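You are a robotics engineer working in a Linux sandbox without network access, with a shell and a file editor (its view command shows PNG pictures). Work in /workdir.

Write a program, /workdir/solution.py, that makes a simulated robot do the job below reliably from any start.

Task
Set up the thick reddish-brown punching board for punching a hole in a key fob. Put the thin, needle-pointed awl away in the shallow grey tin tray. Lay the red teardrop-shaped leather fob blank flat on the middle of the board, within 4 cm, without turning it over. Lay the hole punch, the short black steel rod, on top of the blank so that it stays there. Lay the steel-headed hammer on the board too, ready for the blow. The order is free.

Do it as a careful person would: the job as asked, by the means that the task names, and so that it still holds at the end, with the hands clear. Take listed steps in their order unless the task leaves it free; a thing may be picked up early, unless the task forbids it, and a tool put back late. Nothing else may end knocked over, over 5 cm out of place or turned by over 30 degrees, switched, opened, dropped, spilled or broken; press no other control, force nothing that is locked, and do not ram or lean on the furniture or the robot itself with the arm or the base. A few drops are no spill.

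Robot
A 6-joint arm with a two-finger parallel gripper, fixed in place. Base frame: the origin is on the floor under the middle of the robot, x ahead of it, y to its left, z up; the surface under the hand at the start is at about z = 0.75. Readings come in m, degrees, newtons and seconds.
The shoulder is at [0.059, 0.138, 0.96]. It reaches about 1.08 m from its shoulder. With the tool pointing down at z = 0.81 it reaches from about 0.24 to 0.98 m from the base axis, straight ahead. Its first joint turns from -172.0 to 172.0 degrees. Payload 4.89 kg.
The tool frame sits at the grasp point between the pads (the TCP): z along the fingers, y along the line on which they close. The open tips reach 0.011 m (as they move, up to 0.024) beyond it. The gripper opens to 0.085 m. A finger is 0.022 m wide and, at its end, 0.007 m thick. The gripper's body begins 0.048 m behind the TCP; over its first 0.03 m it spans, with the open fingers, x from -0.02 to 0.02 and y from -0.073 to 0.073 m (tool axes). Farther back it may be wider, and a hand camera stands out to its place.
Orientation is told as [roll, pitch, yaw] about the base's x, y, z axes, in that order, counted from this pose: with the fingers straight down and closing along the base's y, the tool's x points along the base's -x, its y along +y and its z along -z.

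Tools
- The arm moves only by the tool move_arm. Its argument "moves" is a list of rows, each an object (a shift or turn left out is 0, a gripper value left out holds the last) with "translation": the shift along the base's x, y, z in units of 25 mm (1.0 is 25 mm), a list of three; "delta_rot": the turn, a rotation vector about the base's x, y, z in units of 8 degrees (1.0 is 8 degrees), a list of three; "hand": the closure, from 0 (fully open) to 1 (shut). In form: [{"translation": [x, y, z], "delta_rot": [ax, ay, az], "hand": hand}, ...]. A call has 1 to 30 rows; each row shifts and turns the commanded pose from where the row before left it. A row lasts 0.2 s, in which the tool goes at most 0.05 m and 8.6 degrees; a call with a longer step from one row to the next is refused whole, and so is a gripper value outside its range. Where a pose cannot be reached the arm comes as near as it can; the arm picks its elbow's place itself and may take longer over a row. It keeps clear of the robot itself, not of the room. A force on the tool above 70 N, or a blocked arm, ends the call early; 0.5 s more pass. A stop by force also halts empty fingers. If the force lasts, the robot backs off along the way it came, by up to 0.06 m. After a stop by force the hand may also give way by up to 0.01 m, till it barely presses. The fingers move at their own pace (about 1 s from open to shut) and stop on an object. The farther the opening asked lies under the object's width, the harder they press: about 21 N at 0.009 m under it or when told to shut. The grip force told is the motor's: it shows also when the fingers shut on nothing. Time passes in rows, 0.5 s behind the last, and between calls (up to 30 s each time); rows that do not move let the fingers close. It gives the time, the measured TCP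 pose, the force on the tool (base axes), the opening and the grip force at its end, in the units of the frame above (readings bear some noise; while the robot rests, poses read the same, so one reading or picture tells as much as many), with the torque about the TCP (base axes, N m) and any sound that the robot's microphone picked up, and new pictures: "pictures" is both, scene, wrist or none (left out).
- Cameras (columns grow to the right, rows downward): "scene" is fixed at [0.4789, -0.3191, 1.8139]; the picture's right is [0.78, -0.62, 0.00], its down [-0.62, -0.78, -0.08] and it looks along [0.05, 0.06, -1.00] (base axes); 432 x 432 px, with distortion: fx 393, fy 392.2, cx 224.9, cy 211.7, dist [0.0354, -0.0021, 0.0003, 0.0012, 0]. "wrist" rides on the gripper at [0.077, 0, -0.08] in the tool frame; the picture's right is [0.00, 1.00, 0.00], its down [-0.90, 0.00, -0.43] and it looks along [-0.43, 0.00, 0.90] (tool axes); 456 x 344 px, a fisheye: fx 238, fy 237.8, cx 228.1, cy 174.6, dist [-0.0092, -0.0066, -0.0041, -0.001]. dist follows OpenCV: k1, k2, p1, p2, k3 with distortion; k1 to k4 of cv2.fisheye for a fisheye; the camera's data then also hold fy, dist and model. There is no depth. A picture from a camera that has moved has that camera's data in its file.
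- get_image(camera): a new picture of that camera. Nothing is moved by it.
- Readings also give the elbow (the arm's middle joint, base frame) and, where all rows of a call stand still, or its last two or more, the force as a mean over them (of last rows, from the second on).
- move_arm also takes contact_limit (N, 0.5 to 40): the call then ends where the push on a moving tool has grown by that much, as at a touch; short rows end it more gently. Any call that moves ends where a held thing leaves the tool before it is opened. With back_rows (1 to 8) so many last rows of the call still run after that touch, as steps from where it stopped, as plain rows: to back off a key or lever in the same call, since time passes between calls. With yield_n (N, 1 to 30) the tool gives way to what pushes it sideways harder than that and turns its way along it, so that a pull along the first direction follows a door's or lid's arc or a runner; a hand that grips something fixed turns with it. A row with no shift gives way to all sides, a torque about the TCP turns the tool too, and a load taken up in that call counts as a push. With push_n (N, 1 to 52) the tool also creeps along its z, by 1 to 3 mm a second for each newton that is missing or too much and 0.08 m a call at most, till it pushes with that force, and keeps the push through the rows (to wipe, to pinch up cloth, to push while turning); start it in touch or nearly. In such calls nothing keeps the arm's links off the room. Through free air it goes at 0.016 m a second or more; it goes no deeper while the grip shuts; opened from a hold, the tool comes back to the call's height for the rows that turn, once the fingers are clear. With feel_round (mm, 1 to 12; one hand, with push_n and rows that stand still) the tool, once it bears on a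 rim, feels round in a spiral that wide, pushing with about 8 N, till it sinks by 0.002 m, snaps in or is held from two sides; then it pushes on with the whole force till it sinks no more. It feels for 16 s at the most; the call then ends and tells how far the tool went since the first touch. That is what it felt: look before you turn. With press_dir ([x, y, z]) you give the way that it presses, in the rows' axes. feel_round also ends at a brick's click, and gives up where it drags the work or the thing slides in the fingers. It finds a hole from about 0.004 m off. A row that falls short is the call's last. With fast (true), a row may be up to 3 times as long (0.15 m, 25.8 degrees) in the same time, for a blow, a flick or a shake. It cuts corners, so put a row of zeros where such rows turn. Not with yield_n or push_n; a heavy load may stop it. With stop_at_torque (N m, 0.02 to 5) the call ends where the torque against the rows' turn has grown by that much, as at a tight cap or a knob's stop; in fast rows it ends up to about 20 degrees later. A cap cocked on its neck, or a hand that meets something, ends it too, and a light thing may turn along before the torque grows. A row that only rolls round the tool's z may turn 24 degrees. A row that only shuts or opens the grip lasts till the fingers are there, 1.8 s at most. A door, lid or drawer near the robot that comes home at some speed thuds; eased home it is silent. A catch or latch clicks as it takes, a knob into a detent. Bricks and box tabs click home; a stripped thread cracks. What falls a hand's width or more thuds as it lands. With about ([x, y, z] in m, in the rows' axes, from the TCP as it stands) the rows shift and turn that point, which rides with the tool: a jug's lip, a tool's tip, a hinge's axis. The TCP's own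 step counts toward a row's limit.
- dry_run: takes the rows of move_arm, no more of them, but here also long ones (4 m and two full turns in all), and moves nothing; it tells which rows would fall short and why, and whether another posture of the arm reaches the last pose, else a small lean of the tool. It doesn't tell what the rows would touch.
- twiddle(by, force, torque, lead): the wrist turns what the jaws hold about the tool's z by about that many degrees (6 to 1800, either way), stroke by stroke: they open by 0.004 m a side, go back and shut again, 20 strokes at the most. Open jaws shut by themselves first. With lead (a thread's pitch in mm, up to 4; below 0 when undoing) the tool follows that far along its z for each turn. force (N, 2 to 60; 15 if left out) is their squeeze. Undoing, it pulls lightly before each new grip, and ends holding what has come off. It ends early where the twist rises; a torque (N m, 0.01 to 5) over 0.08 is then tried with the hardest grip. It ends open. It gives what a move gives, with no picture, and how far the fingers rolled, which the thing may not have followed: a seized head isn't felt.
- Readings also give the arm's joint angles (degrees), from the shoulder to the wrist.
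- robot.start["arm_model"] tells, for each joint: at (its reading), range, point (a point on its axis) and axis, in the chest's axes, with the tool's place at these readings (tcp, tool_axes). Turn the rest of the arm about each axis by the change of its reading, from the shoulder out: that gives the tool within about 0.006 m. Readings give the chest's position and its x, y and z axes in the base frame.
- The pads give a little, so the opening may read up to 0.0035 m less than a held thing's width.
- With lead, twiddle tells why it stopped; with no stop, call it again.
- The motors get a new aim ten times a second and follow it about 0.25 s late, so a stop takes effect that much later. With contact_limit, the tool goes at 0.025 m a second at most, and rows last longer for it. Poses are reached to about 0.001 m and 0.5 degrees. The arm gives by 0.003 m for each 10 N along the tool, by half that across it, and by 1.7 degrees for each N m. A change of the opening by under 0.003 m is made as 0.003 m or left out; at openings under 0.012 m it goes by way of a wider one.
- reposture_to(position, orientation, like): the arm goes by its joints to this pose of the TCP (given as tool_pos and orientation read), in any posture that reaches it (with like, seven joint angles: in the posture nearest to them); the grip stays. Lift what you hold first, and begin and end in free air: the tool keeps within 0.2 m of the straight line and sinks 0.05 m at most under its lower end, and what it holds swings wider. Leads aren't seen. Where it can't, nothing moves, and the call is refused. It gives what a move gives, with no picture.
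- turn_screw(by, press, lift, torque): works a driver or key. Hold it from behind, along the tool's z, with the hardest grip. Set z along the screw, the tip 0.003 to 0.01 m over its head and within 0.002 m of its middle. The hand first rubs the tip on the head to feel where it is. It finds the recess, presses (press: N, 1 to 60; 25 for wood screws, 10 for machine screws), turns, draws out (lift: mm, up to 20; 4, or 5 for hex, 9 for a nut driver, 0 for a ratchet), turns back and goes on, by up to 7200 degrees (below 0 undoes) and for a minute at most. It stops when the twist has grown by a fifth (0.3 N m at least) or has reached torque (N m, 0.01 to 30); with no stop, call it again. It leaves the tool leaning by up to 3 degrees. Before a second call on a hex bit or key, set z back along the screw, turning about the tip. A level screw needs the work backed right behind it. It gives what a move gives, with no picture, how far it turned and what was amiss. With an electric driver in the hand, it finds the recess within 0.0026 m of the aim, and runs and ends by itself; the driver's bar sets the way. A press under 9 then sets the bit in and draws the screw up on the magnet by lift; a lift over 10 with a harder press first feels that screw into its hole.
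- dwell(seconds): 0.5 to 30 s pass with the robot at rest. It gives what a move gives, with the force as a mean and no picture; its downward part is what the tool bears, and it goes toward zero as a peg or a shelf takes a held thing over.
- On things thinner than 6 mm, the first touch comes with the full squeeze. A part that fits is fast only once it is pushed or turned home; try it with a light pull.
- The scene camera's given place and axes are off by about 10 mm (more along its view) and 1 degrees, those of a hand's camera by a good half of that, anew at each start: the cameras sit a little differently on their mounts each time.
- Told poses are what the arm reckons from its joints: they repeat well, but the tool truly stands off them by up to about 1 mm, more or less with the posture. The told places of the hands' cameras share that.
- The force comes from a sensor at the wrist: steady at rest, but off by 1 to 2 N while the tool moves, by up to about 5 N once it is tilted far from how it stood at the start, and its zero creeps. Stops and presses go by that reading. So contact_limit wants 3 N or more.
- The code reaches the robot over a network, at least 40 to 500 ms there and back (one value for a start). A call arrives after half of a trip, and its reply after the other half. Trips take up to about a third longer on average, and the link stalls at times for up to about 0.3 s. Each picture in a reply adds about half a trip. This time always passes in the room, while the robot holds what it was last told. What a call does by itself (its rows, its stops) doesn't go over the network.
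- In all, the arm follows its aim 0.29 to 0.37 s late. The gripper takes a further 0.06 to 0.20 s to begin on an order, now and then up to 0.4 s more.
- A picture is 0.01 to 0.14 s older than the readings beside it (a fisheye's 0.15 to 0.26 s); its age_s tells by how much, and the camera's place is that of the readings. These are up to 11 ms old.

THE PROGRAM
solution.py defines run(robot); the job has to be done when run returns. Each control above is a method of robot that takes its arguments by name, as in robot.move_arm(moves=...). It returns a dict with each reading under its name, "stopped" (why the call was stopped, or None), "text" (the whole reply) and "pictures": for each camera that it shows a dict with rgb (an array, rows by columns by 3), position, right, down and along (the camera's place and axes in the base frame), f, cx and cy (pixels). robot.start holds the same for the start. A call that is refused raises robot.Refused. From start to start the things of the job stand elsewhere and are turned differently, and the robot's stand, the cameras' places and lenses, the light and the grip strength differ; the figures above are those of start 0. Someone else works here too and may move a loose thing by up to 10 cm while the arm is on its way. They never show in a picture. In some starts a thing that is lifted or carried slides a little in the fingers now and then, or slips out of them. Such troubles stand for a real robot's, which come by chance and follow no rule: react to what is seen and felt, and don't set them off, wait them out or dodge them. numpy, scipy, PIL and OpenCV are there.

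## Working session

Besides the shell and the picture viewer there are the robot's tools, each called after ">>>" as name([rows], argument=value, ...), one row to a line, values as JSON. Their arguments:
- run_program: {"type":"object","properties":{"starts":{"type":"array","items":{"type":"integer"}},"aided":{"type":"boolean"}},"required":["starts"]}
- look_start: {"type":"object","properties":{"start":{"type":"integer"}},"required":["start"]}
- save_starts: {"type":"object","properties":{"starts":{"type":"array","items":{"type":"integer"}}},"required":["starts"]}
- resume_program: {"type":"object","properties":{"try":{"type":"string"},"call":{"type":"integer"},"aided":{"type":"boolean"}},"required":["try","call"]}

Start 0 reads:
clock: 0.0
tool_pos: [0.5435, 0.136, 1.0054]
orientation: [0.0, 0.0, 0.0]
contact_force: [0.0, 0.0, 0.0]
wrist_torque: [0.0, 0.0, 0.0]
gripper_width: 0.0851
grip_force: 0.0
joint angles: [0.2, 2.3, 0.0, 108.2, 110.5, 90.0, 0.3]
elbow: [0.077, 0.0071, 1.385]
chest position: [0.0, -0.0001, 0.96]
chest axes: [[1.0, -0.0002, 0.0], [0.0002, 1.0, 0.0], [0.0, 0.0, 1.0]]
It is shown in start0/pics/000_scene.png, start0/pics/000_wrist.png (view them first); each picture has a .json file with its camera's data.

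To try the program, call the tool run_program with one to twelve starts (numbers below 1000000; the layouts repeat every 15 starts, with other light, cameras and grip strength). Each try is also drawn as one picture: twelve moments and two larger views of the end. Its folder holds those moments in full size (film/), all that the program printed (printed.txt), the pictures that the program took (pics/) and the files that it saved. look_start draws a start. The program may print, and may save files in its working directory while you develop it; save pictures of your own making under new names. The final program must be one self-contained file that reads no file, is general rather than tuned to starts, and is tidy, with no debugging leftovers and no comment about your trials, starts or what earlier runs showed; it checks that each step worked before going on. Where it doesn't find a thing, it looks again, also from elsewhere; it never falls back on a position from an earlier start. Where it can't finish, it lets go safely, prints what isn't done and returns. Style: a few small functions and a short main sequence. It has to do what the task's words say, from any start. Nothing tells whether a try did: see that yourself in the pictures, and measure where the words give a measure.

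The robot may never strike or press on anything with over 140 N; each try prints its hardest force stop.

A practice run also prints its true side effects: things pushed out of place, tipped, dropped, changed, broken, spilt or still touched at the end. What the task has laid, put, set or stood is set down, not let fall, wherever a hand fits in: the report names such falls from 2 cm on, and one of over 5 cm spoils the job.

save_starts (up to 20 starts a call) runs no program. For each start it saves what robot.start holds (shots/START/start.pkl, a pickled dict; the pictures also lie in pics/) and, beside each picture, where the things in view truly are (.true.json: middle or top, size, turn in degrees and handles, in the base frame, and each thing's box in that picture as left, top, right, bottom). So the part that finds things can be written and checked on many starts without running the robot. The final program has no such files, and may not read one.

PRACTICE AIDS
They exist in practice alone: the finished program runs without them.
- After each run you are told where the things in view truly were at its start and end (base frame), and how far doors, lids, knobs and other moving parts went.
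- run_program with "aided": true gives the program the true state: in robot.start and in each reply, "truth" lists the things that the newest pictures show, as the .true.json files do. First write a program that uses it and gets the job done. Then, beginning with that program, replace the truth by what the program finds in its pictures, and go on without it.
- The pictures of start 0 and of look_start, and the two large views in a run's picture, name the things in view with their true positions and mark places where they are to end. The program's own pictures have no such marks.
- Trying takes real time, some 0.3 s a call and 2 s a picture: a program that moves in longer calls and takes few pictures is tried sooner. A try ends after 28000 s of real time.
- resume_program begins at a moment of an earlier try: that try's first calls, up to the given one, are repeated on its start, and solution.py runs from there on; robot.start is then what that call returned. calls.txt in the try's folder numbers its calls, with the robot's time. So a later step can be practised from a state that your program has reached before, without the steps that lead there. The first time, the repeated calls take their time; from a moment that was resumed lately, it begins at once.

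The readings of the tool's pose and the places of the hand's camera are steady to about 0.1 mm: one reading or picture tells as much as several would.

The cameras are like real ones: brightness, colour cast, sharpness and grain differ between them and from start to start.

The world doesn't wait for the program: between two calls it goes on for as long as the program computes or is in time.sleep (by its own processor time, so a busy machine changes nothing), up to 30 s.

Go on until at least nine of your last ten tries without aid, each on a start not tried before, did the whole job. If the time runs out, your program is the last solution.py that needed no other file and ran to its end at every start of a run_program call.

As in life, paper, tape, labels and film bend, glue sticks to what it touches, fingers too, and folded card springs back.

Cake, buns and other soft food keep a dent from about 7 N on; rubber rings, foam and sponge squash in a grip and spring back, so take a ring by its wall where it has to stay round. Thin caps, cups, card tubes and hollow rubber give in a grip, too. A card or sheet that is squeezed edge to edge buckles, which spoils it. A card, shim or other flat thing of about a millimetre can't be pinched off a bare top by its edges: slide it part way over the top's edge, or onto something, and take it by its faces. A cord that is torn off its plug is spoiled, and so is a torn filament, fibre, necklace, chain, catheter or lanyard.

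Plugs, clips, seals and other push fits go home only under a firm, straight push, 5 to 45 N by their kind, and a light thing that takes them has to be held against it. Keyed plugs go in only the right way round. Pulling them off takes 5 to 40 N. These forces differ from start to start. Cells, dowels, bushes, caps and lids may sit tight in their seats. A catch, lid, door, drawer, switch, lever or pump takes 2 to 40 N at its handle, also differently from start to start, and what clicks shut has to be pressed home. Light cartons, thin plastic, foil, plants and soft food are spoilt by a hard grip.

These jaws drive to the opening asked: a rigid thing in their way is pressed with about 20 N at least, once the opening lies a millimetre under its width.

```bash
cd /workdir; ls -laR . | head -50; cat start0/pics/*.json; python3 -c "import cv2, scipy, numpy, sys; print(cv2.__version__, scipy.__version__, numpy.__version__, sys.version)"; nproc; free -g
```

```text
.:
total 16
drwxr-xr-x  4 agent agent 4096 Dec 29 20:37 .
drwxr-xr-x 22 root  root  4096 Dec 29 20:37 ..
drwxr-xr-x  2 agent agent 4096 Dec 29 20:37 pics
drwxr-xr-x  3 agent agent 4096 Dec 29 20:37 start0

./pics:
total 8
drwxr-xr-x 2 agent agent 4096 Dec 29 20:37 .
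drwxr-xr-x 4 agent agent 4096 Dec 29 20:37 ..

./start0:
total 12
drwxr-xr-x 3 agent agent 4096 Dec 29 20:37 .
drwxr-xr-x 4 agent agent 4096 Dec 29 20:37 ..
drwxr-xr-x 2 agent agent 4096 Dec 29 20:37 pics

./start0/pics:
total 600
drwxr-xr-x 2 agent agent   4096 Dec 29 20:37 .
drwxr-xr-x 3 agent agent   4096 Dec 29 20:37 ..
-rw-r--r-- 1 agent agent    277 Jan  1  1970 000_scene.json
-rw-r--r-- 1 agent agent 307871 Jan  1  1970 000_scene.png
-rw-r--r-- 1 agent agent    275 Jan  1  1970 000_wrist.json
-rw-r--r-- 1 agent agent 283973 Jan  1  1970 000_wrist.png
{"position": [0.4789, -0.3191, 1.8139], "right": [0.7826, -0.6225, 0.0], "down": [-0.6206, -0.7802, -0.0786], "along": [0.0489, 0.0615, -0.9969], "f": 393.0, "cx": 224.9, "cy": 211.7, "fy": 392.2, "dist": [0.0354, -0.0021, 0.0003, 0.0012, 0], "model": "radial", "age_s": 0.056}{"position": [0.4663, 0.1356, 1.0842], "right": [0.0006, 1.0, -0.0005], "down": [0.9026, -0.0003, 0.4303], "along": [0.4303, -0.0007, -0.9026], "f": 238.0, "cx": 228.1, "cy": 174.6, "fy": 237.8, "dist": [-0.0092, -0.0066, -0.0041, -0.001], "model": "fisheye", "age_s": 0.238}4.12.0 1.16.1 2.3.5 3.13.15 (main, Aug  5 2026, 12:25:43) [GCC 15.3.0]
2
               total        used        free      shared  buff/cache   available
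Mem:               3           0           3           0           0           3
Swap:              0           0           0
```

View /workdir/start0/pics/000_scene.png

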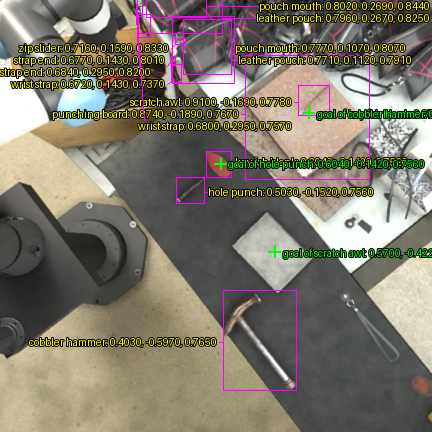

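View /workdir/start0/pics/000_wrist.png

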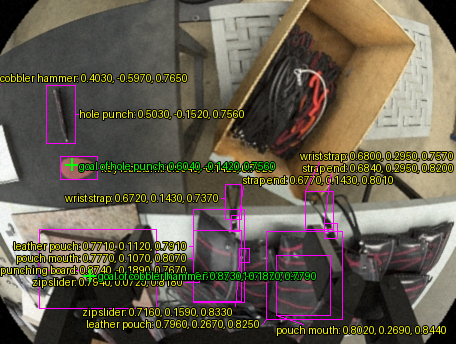

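>>> save_starts(starts=[0,1,2,3,4,5,6,7,8,9,10,11,12,13,14])

```text
shots/0: start.pkl, pics/000_scene.true.json, pics/000_wrist.true.json
shots/1: start.pkl, pics/000_scene.true.json, pics/000_wrist.true.json
shots/2: start.pkl, pics/000_scene.true.json, pics/000_wrist.true.json
shots/3: start.pkl, pics/000_scene.true.json, pics/000_wrist.true.json
shots/4: start.pkl, pics/000_scene.true.json, pics/000_wrist.true.json
shots/5: start.pkl, pics/000_scene.true.json, pics/000_wrist.true.json
shots/6: start.pkl, pics/000_scene.true.json, pics/000_wrist.true.json
shots/7: start.pkl, pics/000_scene.true.json, pics/000_wrist.true.json
shots/8: start.pkl, pics/000_scene.true.json, pics/000_wrist.true.json
shots/9: start.pkl, pics/000_scene.true.json, pics/000_wrist.true.json
shots/10: start.pkl, pics/000_scene.true.json, pics/000_wrist.true.json
shots/11: start.pkl, pics/000_scene.true.json, pics/000_wrist.true.json
shots/12: start.pkl, pics/000_scene.true.json, pics/000_wrist.true.json
shots/13: start.pkl, pics/000_scene.true.json, pics/000_wrist.true.json
shots/14: start.pkl, pics/000_scene.true.json, pics/000_wrist.true.json
```

```bash
cd /workdir; ls -la shots/0 shots/0/pics; cat shots/0/pics/000_scene.true.json; echo; python3 -c "
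import pickle
d=pickle.load(open('shots/0/start.pkl','rb'))
for k,v in d.items():
    if k=='pictures':
        for c,p in v.items():
            print(c,{a:(b if a!='rgb' else b.shape) for a,b in p.items()})
    else: print(k,repr(v))
"
```

```text
shots/0:
total 1024
drwxr-xr-x  3 agent agent    4096 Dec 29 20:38 .
drwxr-xr-x 17 agent agent    4096 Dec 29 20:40 ..
drwxr-xr-x  2 agent agent    4096 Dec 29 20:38 pics
-rw-r--r--  1 agent agent 1033377 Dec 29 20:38 start.pkl

shots/0/pics:
total 584
drwxr-xr-x 2 agent agent   4096 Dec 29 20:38 .
drwxr-xr-x 3 agent agent   4096 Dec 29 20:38 ..
-rw-r--r-- 1 agent agent    277 Jan  1  1970 000_scene.json
-rw-r--r-- 1 agent agent 291168 Jan  1  1970 000_scene.png
-rw-r--r-- 1 agent agent   3027 Jan  1  1970 000_scene.true.json
-rw-r--r-- 1 agent agent    275 Jan  1  1970 000_wrist.json
-rw-r--r-- 1 agent agent 274437 Jan  1  1970 000_wrist.png
-rw-r--r-- 1 agent agent   3039 Jan  1  1970 000_wrist.true.json
{"time_s": 0.0, "things": [{"name": "scratch awl", "centre": [0.91, -0.169, 0.778], "size": [0.006, 0.005, 0.119], "yaw": -83.0, "tilt": 90, "foot_top_z": [0.776, 0.781], "box": [298, 85, 329, 115]}, {"name": "tin tray", "top": [0.57, -0.422, 0.75], "size": [0.12, 0.16], "yaw": 6.0}, {"name": "key fob blank", "centre": [0.604, -0.142, 0.752], "size": [0.09, 0.044, 0.004], "yaw": 95.0, "tilt": 0, "foot_top_z": [0.75, 0.753], "box": [206, 151, 231, 177]}, {"name": "punching board", "centre": [0.874, -0.189, 0.767], "size": [0.267, 0.227, 0.018], "yaw": -90.0, "tilt": 0, "foot_top_z": [0.758, 0.776], "box": [245, 55, 369, 179]}, {"name": "hole punch", "centre": [0.503, -0.152, 0.756], "size": [0.017, 0.015, 0.095], "yaw": -90.0, "tilt": 88, "foot_top_z": [0.744, 0.768], "box": [176, 177, 204, 203]}, {"name": "cobbler hammer",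 "centre": [0.403, -0.597, 0.765], "size": [0.251, 0.137, 0.038], "yaw": -90.0, "tilt": 2, "foot_top_z": [0.742, 0.788], "handles": [[0.393, -0.618, 0.764]], "box": [223, 290, 296, 390]}, {"name": "strap end", "centre": [0.677, 0.143, 0.801], "moves": "turns", "axis": [-0.29, 0.96, 0.0], "pivot": [0.679, 0.144, 0.812], "now": -2.0, "shut_open": [-70.0, 70.0], "box": [171, 56, 175, 65]}, {"name": "zip slider", "centre": [0.716, 0.159, 0.833], "handles": [[0.713, 0.16, 0.833]], "moves": "slides", "axis": [0.99, -0.12, 0.0], "now": 0.0, "shut_open": [0.0, 0.119], "box": [175, 38, 185, 44]}, {"name": "strap end", "centre": [0.684, 0.295, 0.82], "moves": "turns", "axis": [-0.29, 0.96, 0.0], "pivot": [0.686, 0.296, 0.832], "now": -2.5, "shut_open": [-70.0, 70.0], "box": [136, 6, 142, 16]}, {"name": "wrist strap", "centre": [0.672, 0.143, 0.737], "corners": [[0.676, 0.132, 0.7], [0.669, 0.154, 0.7], [0.669, 0.154, 0.7], [0.676, 0.132, 0.7]], "top_z": 0.789, "box": [171, 64, 181, 82]}, {"name": "pouch mouth", "centre": [0.777, 0.107, 0.807], "handles": [[0.781, 0.142, 0.833]], "moves": "turns", "axis": [0.99, -0.12, 0.0], "pivot": [0.772, 0.073, 0.782], "now": -0.0, "shut_open": [0.0, 26.0], "box": [183, 19, 231, 74]}, {"name": "zip slider", "centre": [0.794, 0.072, 0.818], "handles": [[0.791, 0.072, 0.819]], "moves": "slides", "axis": [0.86, 0.51, 0.0], "now": 0.0, "shut_open": [0.0, 0.122]}, {"name": "leather pouch", "centre": [0.771, 0.112, 0.791], "size": [0.191, 0.101, 0.039], "yaw": -7.0, "tilt": 46, "foot_top_z": [0.741, 0.841], "box": [172, 16, 234, 83]}, {"name": "wrist strap", "centre": [0.68, 0.295, 0.757], "corners": [[0.684, 0.284, 0.72], [0.677, 0.307, 0.72], [0.677, 0.307, 0.72], [0.684, 0.284, 0.72]], "top_z": 0.809, "box": [138, 14, 150, 37]}, {"name": "pouch mouth",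 "centre": [0.802, 0.269, 0.844], "handles": [[0.802, 0.313, 0.849]], "moves": "turns", "axis": [1.0, -0.01, 0.02], "pivot": [0.801, 0.228, 0.839], "now": -0.0, "shut_open": [0.0, 26.0], "box": [146, -13, 206, 17]}, {"name": "leather pouch", "centre": [0.796, 0.267, 0.825], "size": [0.22, 0.1, 0.046], "yaw": -1.0, "tilt": 18, "foot_top_z": [0.785, 0.864], "box": [137, -13, 222, 33]}]}
stopped None
text 'clock: 0.0\ntool_pos: [0.5435, 0.136, 1.0054]\norientation: [0.0, 0.0, 0.0]\ncontact_force: [0.0, 0.0, 0.0]\nwrist_torque: [0.0, 0.0, 0.0]\ngripper_width: 0.0851\ngrip_force: 0.0\njoint angles: [0.2, 2.3, 0.0, 108.2, 110.5, 90.0, 0.3]\nelbow: [0.077, 0.0071, 1.385]\nchest position: [0.0, -0.0001, 0.96]\nchest axes: [[1.0, -0.0002, 0.0], [0.0002, 1.0, 0.0], [0.0, 0.0, 1.0]]'
clock 0.0
tool_pos [0.5435, 0.136, 1.0054]
orientation [0.0, 0.0, 0.0]
contact_force [0.0, 0.0, 0.0]
wrist_torque [0.0, 0.0, 0.0]
gripper_width 0.0851
grip_force 0.0
joint angles [0.2, 2.3, 0.0, 108.2, 110.5, 90.0, 0.3]
elbow [0.077, 0.0071, 1.385]
chest position [0.0, -0.0001, 0.96]
chest axes [[1.0, -0.0002, 0.0], [0.0002, 1.0, 0.0], [0.0, 0.0, 1.0]]
scene {'position': array([ 0.4789, -0.3191,  1.8139]), 'right': array([ 0.7826, -0.6225,  0.    ]), 'down': array([-0.6206, -0.7802, -0.0786]), 'along': array([ 0.0489,  0.0615, -0.9969]), 'f': 393.0, 'cx': 224.9, 'cy': 211.7, 'fy': 392.2, 'dist': array([ 0.0354, -0.0021,  0.0003,  0.0012,  0.    ]), 'model': 'radial', 'age_s': 0.056, 'rgb': (432, 432, 3)}
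wrist {'position': array([0.4663, 0.1356, 1.0842]), 'right': array([ 6.e-04,  1.e+00, -5.e-04]), 'down': array([ 9.026e-01, -3.000e-04,  4.303e-01]), 'along': array([ 4.303e-01, -7.000e-04, -9.026e-01]), 'f': 238.0, 'cx': 228.1, 'cy': 174.6, 'fy': 237.8, 'dist': array([-0.0092, -0.0066, -0.0041, -0.001 ]), 'model': 'fisheye', 'age_s': 0.238, 'rgb': (344, 456, 3)}
arm_model {'at': [0.25, 2.26, 0.0, 108.25, 110.52, 89.99, 0.28], 'range': [[-170.0, 170.0], [-95.0, 112.0], [0.0, 0.0], [2.0, 164.0], [-66.0, 273.0], [-170.0, 170.0], [-175.0, 175.0]], 'point': [[0.06, 0.0, 0.0], [0.0594, 0.138, 0.0], [0.0594, 0.138, 0.0], [0.0767, 0.0071, 0.4247], [0.4439, 0.0087, 0.2874], [0.4433, 0.1357, 0.2874], [0.5434, 0.1361, 0.1874]], 'axis': [[0.0, 0.0, 1.0], [-0.0043, 1.0, 0.0], [0.0, 0.0, 0.0], [-0.0043, 1.0, 0.0], [0.0043, -1.0, 0.0], [-1.0, -0.0043, -0.0003], [0.0003, 0.0002, -1.0]], 'slides': [False, False, False, False, False, False, False], 'tcp': [0.5434, 0.1361, 0.0454], 'tool_axes': [[-1.0, 0.0005, -0.0003], [0.0005, 1.0, 0.0002], [0.0003, 0.0002, -1.0]]}
```

```bash
cd /workdir; mkdir -p dev; cat > dev/tab.py <<'E'
import json,pickle,sys
for s in map(int,sys.argv[1:]):
    d=pickle.load(open(f'shots/{s}/start.pkl','rb'))
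    p=d['pictures']['scene']
    print('==',s,'tool',d['tool_pos'],d['orientation'],'chest',d['chest position'],'cam',p['position'],p['along'],p['f'],p['rgb'].shape, 'wrist',d['pictures']['wrist']['f'],d['pictures']['wrist']['rgb'].shape,d['pictures']['wrist']['model'], d['pictures']['wrist']['position'])
    seen=set()
    for c in ('scene','wrist'):
        t=json.load(open(f'shots/{s}/pics/000_{c}.true.json'))
        for o in t['things']:
            if o['name'] in ('scratch awl','tin tray','key fob blank','punching board','hole punch','cobbler hammer') and o['name'] not in seen:
                seen.add(o['name'])
                print('  ',c[0],{k:v for k,v in o.items() if k!='box'})
        for o in t['things']:
            if o['name'] not in seen and o['name'] not in ('strap end','zip slider','wrist strap','pouch mouth'):
                print('     other',o['name'],o.get('centre'))
        seen|={o['name'] for o in t['things']}
E
python3 dev/tab.py $(seq 0 14)
python3 -c "
import cv2,numpy as np
ims=[cv2.resize(cv2.imread(f'shots/{s}/pics/000_scene.png'),(648,648),interpolation=cv2.INTER_CUBIC) for s in range(15)]
ims.append(ims[0]*0)
for k in range(4):
    a=ims[4*k:4*k+4]
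    cv2.imwrite(f'dev/m{k}.png',np.vstack([np.hstack(a[:2]),np.hstack(a[2:])]))
"
```

```text
== 0 tool [0.5435, 0.136, 1.0054] [0.0, 0.0, 0.0] chest [0.0, -0.0001, 0.96] cam [ 0.4789 -0.3191  1.8139] [ 0.0489  0.0615 -0.9969] 393.0 (432, 432, 3) wrist 238.0 (344, 456, 3) fisheye [0.4663 0.1356 1.0842]
   s {'name': 'scratch awl', 'centre': [0.91, -0.169, 0.778], 'size': [0.006, 0.005, 0.119], 'yaw': -83.0, 'tilt': 90, 'foot_top_z': [0.776, 0.781]}
   s {'name': 'tin tray', 'top': [0.57, -0.422, 0.75], 'size': [0.12, 0.16], 'yaw': 6.0}
   s {'name': 'key fob blank', 'centre': [0.604, -0.142, 0.752], 'size': [0.09, 0.044, 0.004], 'yaw': 95.0, 'tilt': 0, 'foot_top_z': [0.75, 0.753]}
   s {'name': 'punching board', 'centre': [0.874, -0.189, 0.767], 'size': [0.267, 0.227, 0.018], 'yaw': -90.0, 'tilt': 0, 'foot_top_z': [0.758, 0.776]}
   s {'name': 'hole punch', 'centre': [0.503, -0.152, 0.756], 'size': [0.017, 0.015, 0.095], 'yaw': -90.0, 'tilt': 88, 'foot_top_z': [0.744, 0.768]}
   s {'name': 'cobbler hammer', 'centre': [0.403, -0.597, 0.765], 'size': [0.251, 0.137, 0.038], 'yaw': -90.0, 'tilt': 2, 'foot_top_z': [0.742, 0.788], 'handles': [[0.393, -0.618, 0.764]]}
     other leather pouch [0.771, 0.112, 0.791]
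     other leather pouch [0.796, 0.267, 0.825]
== 1 tool [0.4338, -0.2824, 1.0002] [0.0, 0.0, 0.0] chest [0.0001, -0.0001, 0.9601] cam [ 0.8478 -0.5271  1.7657] [-0.2907  0.3266 -0.8994] 393.9 (432, 432, 3) wrist 238.0 (344, 456, 3) fisheye [ 0.3573 -0.2828  1.0794]
   s {'name': 'scratch awl', 'centre': [0.91, -0.118, 0.778], 'size': [0.006, 0.005, 0.119], 'yaw': -83.0, 'tilt': 90, 'foot_top_z': [0.776, 0.781]}
   s {'name': 'tin tray', 'top': [0.56, -0.43, 0.75], 'size': [0.12, 0.16], 'yaw': -90.0}
   s {'name': 'key fob blank', 'centre': [0.424, -0.263, 0.752], 'size': [0.09, 0.044, 0.004], 'yaw': -97.0, 'tilt': 0, 'foot_top_z': [0.75, 0.753]}
   s {'name': 'punching board', 'centre': [0.874, -0.139, 0.767], 'size': [0.267, 0.227, 0.018], 'yaw': -90.0, 'tilt': 0, 'foot_top_z': [0.758, 0.776]}
   s {'name': 'hole punch', 'centre': [0.503, -0.102, 0.756], 'size': [0.017, 0.015, 0.095], 'yaw': -90.0, 'tilt': 88, 'foot_top_z': [0.744, 0.768]}
   s {'name': 'cobbler hammer', 'centre': [0.403, -0.547, 0.765], 'size': [0.251, 0.137, 0.038], 'yaw': -90.0, 'tilt': 2, 'foot_top_z': [0.742, 0.788], 'handles': [[0.393, -0.568, 0.764]]}
     other wax lump [0.775, -0.251, 0.78]
     other wrist strap tab [0.65, -0.593, 0.753]
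== 2 tool [0.5011, -0.2871, 0.9895] [0.0, 0.0, 0.1] chest [-0.0, -0.0001, 0.9599] cam [ 0.6022 -0.3193  1.8823] [ 0.0256  0.0019 -0.9997] 354.8 (432, 432, 3) wrist 238.0 (344, 456, 3) fisheye [ 0.4249 -0.2881  1.0686]
   s {'name': 'scratch awl', 'centre': [0.96, -0.168, 0.778], 'size': [0.006, 0.005, 0.119], 'yaw': -83.0, 'tilt': 90, 'foot_top_z': [0.776, 0.781]}
   s {'name': 'tin tray', 'top': [0.493, -0.352, 0.75], 'size': [0.12, 0.16], 'yaw': -90.0}
   s {'name': 'key fob blank', 'centre': [0.636, -0.458, 0.752], 'size': [0.09, 0.044, 0.004], 'yaw': 117.0, 'tilt': 0, 'foot_top_z': [0.75, 0.753]}
   s {'name': 'punching board', 'centre': [0.924, -0.189, 0.767], 'size': [0.267, 0.227, 0.018], 'yaw': -90.0, 'tilt': 0, 'foot_top_z': [0.758, 0.776]}
   s {'name': 'hole punch', 'centre': [0.553, -0.152, 0.756], 'size': [0.017, 0.015, 0.095], 'yaw': -90.0, 'tilt': 88, 'foot_top_z': [0.744, 0.768]}
   s {'name': 'cobbler hammer', 'centre': [0.485, -0.717, 0.765], 'size': [0.251, 0.137, 0.038], 'yaw': -100.0, 'tilt': 2, 'foot_top_z': [0.742, 0.788], 'handles': [[0.472, -0.736, 0.764]]}
     other wax lump [0.825, -0.301, 0.78]
     other steel plate [0.858, -0.24, 0.754]
== 3 tool [0.4274, -0.3818, 0.982] [0.0, 0.0, 0.0] chest [-0.0001, -0.0001, 0.9598] cam [ 0.5669 -0.6402  1.7923] [-0.0306  0.283  -0.9586] 353.1 (432, 432, 3) wrist 238.0 (344, 456, 3) fisheye [ 0.3503 -0.3812  1.0606]
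   s {'name': 'scratch awl', 'centre': [0.91, -0.168, 0.778], 'size': [0.006, 0.005, 0.119], 'yaw': -83.0, 'tilt': 90, 'foot_top_z': [0.776, 0.781]}
   s {'name': 'tin tray', 'top': [0.562, -0.511, 0.75], 'size': [0.12, 0.16], 'yaw': 172.0}
   s {'name': 'key fob blank', 'centre': [0.499, -0.303, 0.752], 'size': [0.09, 0.044, 0.004], 'yaw': -132.0, 'tilt': 0, 'foot_top_z': [0.75, 0.753]}
   s {'name': 'punching board', 'centre': [0.874, -0.189, 0.767], 'size': [0.267, 0.227, 0.018], 'yaw': -90.0, 'tilt': 0, 'foot_top_z': [0.758, 0.776]}
   s {'name': 'hole punch', 'centre': [0.503, -0.152, 0.756], 'size': [0.017, 0.015, 0.095], 'yaw': -90.0, 'tilt': 88, 'foot_top_z': [0.744, 0.768]}
   s {'name': 'cobbler hammer', 'centre': [0.403, -0.597, 0.765], 'size': [0.251, 0.137, 0.038], 'yaw': -90.0, 'tilt': 2, 'foot_top_z': [0.742, 0.788], 'handles': [[0.393, -0.618, 0.764]]}
     other wrist strap tab [0.65, -0.643, 0.753]
     other wax lump [0.775, -0.301, 0.78]
     other ring tab [0.794, -0.49, 0.753]
== 4 tool [0.4944, -0.3566, 1.0396] [0.0, 0.0, 0.0] chest [-0.0001, -0.0001, 0.96] cam [ 0.8075 -0.5243  1.7778] [-0.2576  0.3285 -0.9087] 381.4 (432, 432, 3) wrist 238.0 (344, 456, 3) fisheye [ 0.4172 -0.356   1.1185]
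   s {'name': 'scratch awl', 'centre': [0.91, -0.118, 0.778], 'size': [0.006, 0.005, 0.119], 'yaw': -83.0, 'tilt': 90, 'foot_top_z': [0.776, 0.781]}
   s {'name': 'tin tray', 'top': [0.56, -0.43, 0.75], 'size': [0.12, 0.16], 'yaw': -90.0}
   s {'name': 'key fob blank', 'centre': [0.428, -0.246, 0.752], 'size': [0.09, 0.044, 0.004], 'yaw': -89.0, 'tilt': 0, 'foot_top_z': [0.75, 0.753]}
   s {'name': 'punching board', 'centre': [0.874, -0.139, 0.767], 'size': [0.267, 0.227, 0.018], 'yaw': -90.0, 'tilt': 0, 'foot_top_z': [0.758, 0.776]}
   s {'name': 'hole punch', 'centre': [0.503, -0.102, 0.756], 'size': [0.017, 0.015, 0.095], 'yaw': -90.0, 'tilt': 88, 'foot_top_z': [0.744, 0.768]}
   s {'name': 'cobbler hammer', 'centre': [0.403, -0.547, 0.765], 'size': [0.251, 0.137, 0.038], 'yaw': -90.0, 'tilt': 2, 'foot_top_z': [0.742, 0.788], 'handles': [[0.393, -0.568, 0.764]]}
     other wax lump [0.775, -0.251, 0.78]
     other wrist strap tab [0.65, -0.593, 0.753]
     other ring tab [0.794, -0.44, 0.753]
     other leather blank [0.813, -0.474, 0.751]
== 5 tool [0.3957, -0.3996, 1.0005] [0.0, 0.0, 0.0] chest [0.0, 0.0, 0.9598] cam [ 0.7941 -0.0562  1.7527] [-0.2385 -0.1357 -0.9616] 404.6 (432, 432, 3) wrist 238.0 (344, 456, 3) fisheye [ 0.3194 -0.3992  1.0791]
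   s {'name': 'scratch awl', 'centre': [0.91, -0.118, 0.778], 'size': [0.006, 0.005, 0.119], 'yaw': -83.0, 'tilt': 90, 'foot_top_z': [0.776, 0.781]}
   s {'name': 'tin tray', 'top': [0.56, -0.43, 0.75], 'size': [0.12, 0.16], 'yaw': -90.0}
   s {'name': 'key fob blank', 'centre': [0.489, -0.228, 0.752], 'size': [0.09, 0.044, 0.004], 'yaw': -105.0, 'tilt': 0, 'foot_top_z': [0.75, 0.753]}
   s {'name': 'punching board', 'centre': [0.874, -0.139, 0.767], 'size': [0.267, 0.227, 0.018], 'yaw': -90.0, 'tilt': 0, 'foot_top_z': [0.758, 0.776]}
   s {'name': 'hole punch', 'centre': [0.503, -0.102, 0.756], 'size': [0.017, 0.015, 0.095], 'yaw': -90.0, 'tilt': 88, 'foot_top_z': [0.744, 0.768]}
   s {'name': 'cobbler hammer', 'centre': [0.403, -0.547, 0.765], 'size': [0.251, 0.137, 0.038], 'yaw': -90.0, 'tilt': 2, 'foot_top_z': [0.742, 0.788], 'handles': [[0.393, -0.568, 0.764]]}
     other wrist strap tab [0.65, -0.593, 0.753]
== 6 tool [0.4903, -0.0156, 0.9769] [0.0, 0.0, 0.0] chest [0.0, 0.0, 0.96] cam [ 0.3025 -0.2987  1.7599] [ 0.2806 -0.0851 -0.9561] 420.2 (432, 432, 3) wrist 238.0 (344, 456, 3) fisheye [ 0.4132 -0.016   1.056 ]
   s {'name': 'scratch awl', 'centre': [0.91, -0.218, 0.778], 'size': [0.006, 0.005, 0.119], 'yaw': -83.0, 'tilt': 90, 'foot_top_z': [0.776, 0.781]}
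   s {'name': 'tin tray', 'top': [0.56, -0.53, 0.75], 'size': [0.12, 0.16], 'yaw': -90.0}
   s {'name': 'key fob blank', 'centre': [0.384, -0.337, 0.752], 'size': [0.09, 0.044, 0.004], 'yaw': 79.0, 'tilt': 0, 'foot_top_z': [0.75, 0.753]}
   s {'name': 'punching board', 'centre': [0.874, -0.239, 0.767], 'size': [0.267, 0.227, 0.018], 'yaw': -90.0, 'tilt': 0, 'foot_top_z': [0.758, 0.776]}
   s {'name': 'hole punch', 'centre': [0.503, -0.202, 0.756], 'size': [0.017, 0.015, 0.095], 'yaw': -90.0, 'tilt': 88, 'foot_top_z': [0.744, 0.768]}
   s {'name': 'cobbler hammer', 'centre': [0.403, -0.647, 0.765], 'size': [0.251, 0.137, 0.038], 'yaw': -90.0, 'tilt': 2, 'foot_top_z': [0.742, 0.788], 'handles': [[0.393, -0.668, 0.764]]}
     other leather pouch [0.771, 0.062, 0.791]
== 7 tool [0.4209, -0.2027, 0.9814] [0.0, 0.0, 0.0] chest [0.0002, 0.0001, 0.9598] cam [ 0.7489 -0.4089  1.8186] [-0.1928  0.0336 -0.9807] 397.1 (432, 432, 3) wrist 238.0 (344, 456, 3) fisheye [ 0.3441 -0.202   1.0602]
   s {'name': 'scratch awl', 'centre': [0.91, -0.218, 0.778], 'size': [0.006, 0.005, 0.119], 'yaw': -83.0, 'tilt': 90, 'foot_top_z': [0.776, 0.781]}
   s {'name': 'tin tray', 'top': [0.56, -0.53, 0.75], 'size': [0.12, 0.16], 'yaw': -90.0}
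   s {'name': 'key fob blank', 'centre': [0.436, -0.387, 0.752], 'size': [0.09, 0.044, 0.004], 'yaw': -52.0, 'tilt': 0, 'foot_top_z': [0.75, 0.753]}
   s {'name': 'punching board', 'centre': [0.874, -0.239, 0.767], 'size': [0.267, 0.227, 0.018], 'yaw': -90.0, 'tilt': 0, 'foot_top_z': [0.758, 0.776]}
   s {'name': 'hole punch', 'centre': [0.503, -0.202, 0.756], 'size': [0.017, 0.015, 0.095], 'yaw': -90.0, 'tilt': 88, 'foot_top_z': [0.744, 0.768]}
   s {'name': 'cobbler hammer', 'centre': [0.403, -0.647, 0.765], 'size': [0.251, 0.137, 0.038], 'yaw': -90.0, 'tilt': 2, 'foot_top_z': [0.742, 0.788], 'handles': [[0.393, -0.668, 0.764]]}
     other wax lump [0.775, -0.351, 0.78]
== 8 tool [0.2529, -0.5302, 0.9896] [0.0, 0.0, 0.0] chest [-0.0001, 0.0001, 0.9601] cam [ 0.6886 -0.2882  1.8191] [-0.1408  0.0576 -0.9884] 347.4 (432, 432, 3) wrist 238.0 (344, 456, 3) fisheye [ 0.1763 -0.5306  1.0687]
   s {'name': 'scratch awl', 'centre': [0.96, -0.168, 0.778], 'size': [0.006, 0.005, 0.119], 'yaw': -83.0, 'tilt': 90, 'foot_top_z': [0.776, 0.781]}
   s {'name': 'tin tray', 'top': [0.499, -0.374, 0.75], 'size': [0.12, 0.16], 'yaw': 94.0}
   s {'name': 'key fob blank', 'centre': [0.586, -0.235, 0.752], 'size': [0.09, 0.044, 0.004], 'yaw': -22.0, 'tilt': 0, 'foot_top_z': [0.75, 0.753]}
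   s {'name': 'punching board', 'centre': [0.924, -0.189, 0.767], 'size': [0.267, 0.227, 0.018], 'yaw': -90.0, 'tilt': 0, 'foot_top_z': [0.758, 0.776]}
   s {'name': 'hole punch', 'centre': [0.553, -0.152, 0.756], 'size': [0.017, 0.015, 0.095], 'yaw': -90.0, 'tilt': 88, 'foot_top_z': [0.744, 0.768]}
   s {'name': 'cobbler hammer', 'centre': [0.453, -0.597, 0.765], 'size': [0.251, 0.137, 0.038], 'yaw': -90.0, 'tilt': 2, 'foot_top_z': [0.742, 0.788], 'handles': [[0.443, -0.618, 0.764]]}
== 9 tool [0.4968, -0.3392, 0.9831] [0.0, 0.0, 0.1] chest [0.0, -0.0001, 0.9603] cam [ 0.7844 -0.3715  1.8811] [-0.1885 -0.0105 -0.982 ] 370.6 (432, 432, 3) wrist 238.0 (344, 456, 3) fisheye [ 0.4197 -0.3388  1.0615]
   s {'name': 'scratch awl', 'centre': [0.91, -0.168, 0.778], 'size': [0.006, 0.005, 0.119], 'yaw': -83.0, 'tilt': 90, 'foot_top_z': [0.776, 0.781]}
   s {'name': 'tin tray', 'top': [0.444, -0.441, 0.75], 'size': [0.12, 0.16], 'yaw': 89.0}
   s {'name': 'key fob blank', 'centre': [0.508, -0.072, 0.752], 'size': [0.09, 0.044, 0.004], 'yaw': 103.0, 'tilt': 0, 'foot_top_z': [0.75, 0.753]}
   s {'name': 'punching board', 'centre': [0.874, -0.189, 0.767], 'size': [0.267, 0.227, 0.018], 'yaw': -90.0, 'tilt': 0, 'foot_top_z': [0.758, 0.776]}
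   s {'name': 'hole punch', 'centre': [0.503, -0.152, 0.756], 'size': [0.017, 0.015, 0.095], 'yaw': -90.0, 'tilt': 88, 'foot_top_z': [0.744, 0.768]}
   s {'name': 'cobbler hammer', 'centre': [0.447, -0.774, 0.765], 'size': [0.251, 0.137, 0.038], 'yaw': -105.0, 'tilt': 2, 'foot_top_z': [0.742, 0.788], 'handles': [[0.432, -0.791, 0.764]]}
     other wax lump [0.775, -0.301, 0.78]
     other ring tab [0.794, -0.49, 0.753]
     other wrist strap tab [0.65, -0.643, 0.753]
     other steel plate [0.808, -0.24, 0.754]
     other leather blank [0.813, -0.524, 0.751]
== 10 tool [0.3201, -0.4483, 1.084] [0.0, 0.0, 0.1] chest [0.0001, -0.0001, 0.96] cam [ 0.7976 -0.3015  1.7985] [-0.2483 -0.0118 -0.9686] 373.3 (432, 432, 3) wrist 238.0 (344, 456, 3) fisheye [ 0.2433 -0.448   1.1627]
   s {'name': 'scratch awl', 'centre': [0.91, -0.168, 0.778], 'size': [0.006, 0.005, 0.119], 'yaw': -83.0, 'tilt': 90, 'foot_top_z': [0.776, 0.781]}
   s {'name': 'tin tray', 'top': [0.56, -0.48, 0.75], 'size': [0.12, 0.16], 'yaw': -90.0}
   s {'name': 'key fob blank', 'centre': [0.392, -0.175, 0.752], 'size': [0.09, 0.044, 0.004], 'yaw': -175.0, 'tilt': 0, 'foot_top_z': [0.75, 0.753]}
   s {'name': 'punching board', 'centre': [0.874, -0.189, 0.767], 'size': [0.267, 0.227, 0.018], 'yaw': -90.0, 'tilt': 0, 'foot_top_z': [0.758, 0.776]}
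   s {'name': 'hole punch', 'centre': [0.503, -0.152, 0.756], 'size': [0.017, 0.015, 0.095], 'yaw': -90.0, 'tilt': 88, 'foot_top_z': [0.744, 0.768]}
   s {'name': 'cobbler hammer', 'centre': [0.403, -0.597, 0.765], 'size': [0.251, 0.137, 0.038], 'yaw': -90.0, 'tilt': 2, 'foot_top_z': [0.742, 0.788], 'handles': [[0.393, -0.618, 0.764]]}
== 11 tool [0.5677, 0.1975, 1.0419] [0.0, 0.0, 0.0] chest [-0.0001, -0.0001, 0.9599] cam [ 0.2449 -0.1784  1.8091] [ 0.2529 -0.1512 -0.9556] 377.9 (432, 432, 3) wrist 238.0 (344, 456, 3) fisheye [0.49   0.1977 1.1207]
   s {'name': 'scratch awl', 'centre': [0.91, -0.118, 0.778], 'size': [0.006, 0.005, 0.119], 'yaw': -83.0, 'tilt': 90, 'foot_top_z': [0.776, 0.781]}
   s {'name': 'tin tray', 'top': [0.431, -0.218, 0.75], 'size': [0.12, 0.16], 'yaw': -180.0}
   s {'name': 'key fob blank', 'centre': [0.579, -0.196, 0.752], 'size': [0.09, 0.044, 0.004], 'yaw': 49.0, 'tilt': 0, 'foot_top_z': [0.75, 0.753]}
   s {'name': 'punching board', 'centre': [0.874, -0.139, 0.767], 'size': [0.267, 0.227, 0.018], 'yaw': -90.0, 'tilt': 0, 'foot_top_z': [0.758, 0.776]}
   s {'name': 'hole punch', 'centre': [0.503, -0.102, 0.756], 'size': [0.017, 0.015, 0.095], 'yaw': -90.0, 'tilt': 88, 'foot_top_z': [0.744, 0.768]}
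   s {'name': 'cobbler hammer', 'centre': [0.418, -0.56, 0.765], 'size': [0.251, 0.137, 0.038], 'yaw': 89.0, 'tilt': 2, 'foot_top_z': [0.742, 0.788], 'handles': [[0.428, -0.539, 0.764]]}
     other leather pouch [0.771, 0.162, 0.791]
     other leather pouch [0.796, 0.317, 0.825]
== 12 tool [0.4643, -0.3326, 1.0257] [0.0, -0.1, 0.1] chest [0.0, 0.0001, 0.96] cam [ 0.7013 -0.4478  2.2321] [-0.1197  0.1456 -0.9821] 537.9 (432, 432, 3) wrist 238.0 (344, 456, 3) fisheye [ 0.3872 -0.3336  1.1044]
   s {'name': 'scratch awl', 'centre': [0.91, -0.118, 0.778], 'size': [0.006, 0.005, 0.119], 'yaw': -83.0, 'tilt': 90, 'foot_top_z': [0.776, 0.781]}
   s {'name': 'tin tray', 'top': [0.56, -0.43, 0.75], 'size': [0.12, 0.16], 'yaw': -90.0}
   s {'name': 'key fob blank', 'centre': [0.394, -0.179, 0.752], 'size': [0.09, 0.044, 0.004], 'yaw': 123.0, 'tilt': 0, 'foot_top_z': [0.75, 0.753]}
   s {'name': 'punching board', 'centre': [0.874, -0.139, 0.767], 'size': [0.267, 0.227, 0.018], 'yaw': -90.0, 'tilt': 0, 'foot_top_z': [0.758, 0.776]}
   s {'name': 'hole punch', 'centre': [0.503, -0.102, 0.756], 'size': [0.017, 0.015, 0.095], 'yaw': -90.0, 'tilt': 88, 'foot_top_z': [0.744, 0.768]}
   s {'name': 'cobbler hammer', 'centre': [0.421, -0.659, 0.765], 'size': [0.251, 0.137, 0.038], 'yaw': -107.0, 'tilt': 2, 'foot_top_z': [0.742, 0.788], 'handles': [[0.406, -0.676, 0.764]]}
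     other wax lump [0.775, -0.251, 0.78]
     other wrist strap tab [0.65, -0.593, 0.753]
     other ring tab [0.794, -0.44, 0.753]
== 13 tool [0.3744, -0.3562, 1.0303] [0.0, 0.0, 0.2] chest [-0.0, 0.0001, 0.9599] cam [ 0.7311 -0.176   1.8273] [-0.2473 -0.0838 -0.9653] 306.3 (432, 432, 3) wrist 238.0 (344, 456, 3) fisheye [ 0.2979 -0.3561  1.109 ]
   s {'name': 'scratch awl', 'centre': [0.91, -0.118, 0.778], 'size': [0.006, 0.005, 0.119], 'yaw': -83.0, 'tilt': 90, 'foot_top_z': [0.776, 0.781]}
   s {'name': 'tin tray', 'top': [0.507, -0.351, 0.75], 'size': [0.12, 0.16], 'yaw': 86.0}
   s {'name': 'key fob blank', 'centre': [0.448, -0.166, 0.752], 'size': [0.09, 0.044, 0.004], 'yaw': -21.0, 'tilt': 0, 'foot_top_z': [0.75, 0.753]}
   s {'name': 'punching board', 'centre': [0.874, -0.139, 0.767], 'size': [0.267, 0.227, 0.018], 'yaw': -90.0, 'tilt': 0, 'foot_top_z': [0.758, 0.776]}
   s {'name': 'hole punch', 'centre': [0.503, -0.102, 0.756], 'size': [0.017, 0.015, 0.095], 'yaw': -90.0, 'tilt': 88, 'foot_top_z': [0.744, 0.768]}
   s {'name': 'cobbler hammer', 'centre': [0.408, -0.673, 0.765], 'size': [0.251, 0.137, 0.038], 'yaw': -99.0, 'tilt': 2, 'foot_top_z': [0.742, 0.788], 'handles': [[0.395, -0.692, 0.764]]}
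== 14 tool [0.4961, -0.3292, 1.0486] [0.0, 0.0, 0.0] chest [0.0001, -0.0002, 0.96] cam [ 0.847  -0.5615  1.772 ] [-0.288   0.3168 -0.9037] 403.4 (432, 432, 3) wrist 238.0 (344, 456, 3) fisheye [ 0.4185 -0.3294  1.1272]
   s {'name': 'scratch awl', 'centre': [0.91, -0.168, 0.778], 'size': [0.006, 0.005, 0.119], 'yaw': -83.0, 'tilt': 90, 'foot_top_z': [0.776, 0.781]}
   s {'name': 'tin tray', 'top': [0.56, -0.48, 0.75], 'size': [0.12, 0.16], 'yaw': -90.0}
   s {'name': 'key fob blank', 'centre': [0.447, -0.302, 0.752], 'size': [0.09, 0.044, 0.004], 'yaw': 29.0, 'tilt': 0, 'foot_top_z': [0.75, 0.753]}
   s {'name': 'punching board', 'centre': [0.874, -0.189, 0.767], 'size': [0.267, 0.227, 0.018], 'yaw': -90.0, 'tilt': 0, 'foot_top_z': [0.758, 0.776]}
   s {'name': 'hole punch', 'centre': [0.503, -0.152, 0.756], 'size': [0.017, 0.015, 0.095], 'yaw': -90.0, 'tilt': 88, 'foot_top_z': [0.744, 0.768]}
   s {'name': 'cobbler hammer', 'centre': [0.403, -0.597, 0.765], 'size': [0.251, 0.137, 0.038], 'yaw': -90.0, 'tilt': 2, 'foot_top_z': [0.742, 0.788], 'handles': [[0.393, -0.618, 0.764]]}
     other wax lump [0.775, -0.301, 0.78]
     other ring tab [0.794, -0.49, 0.753]
```

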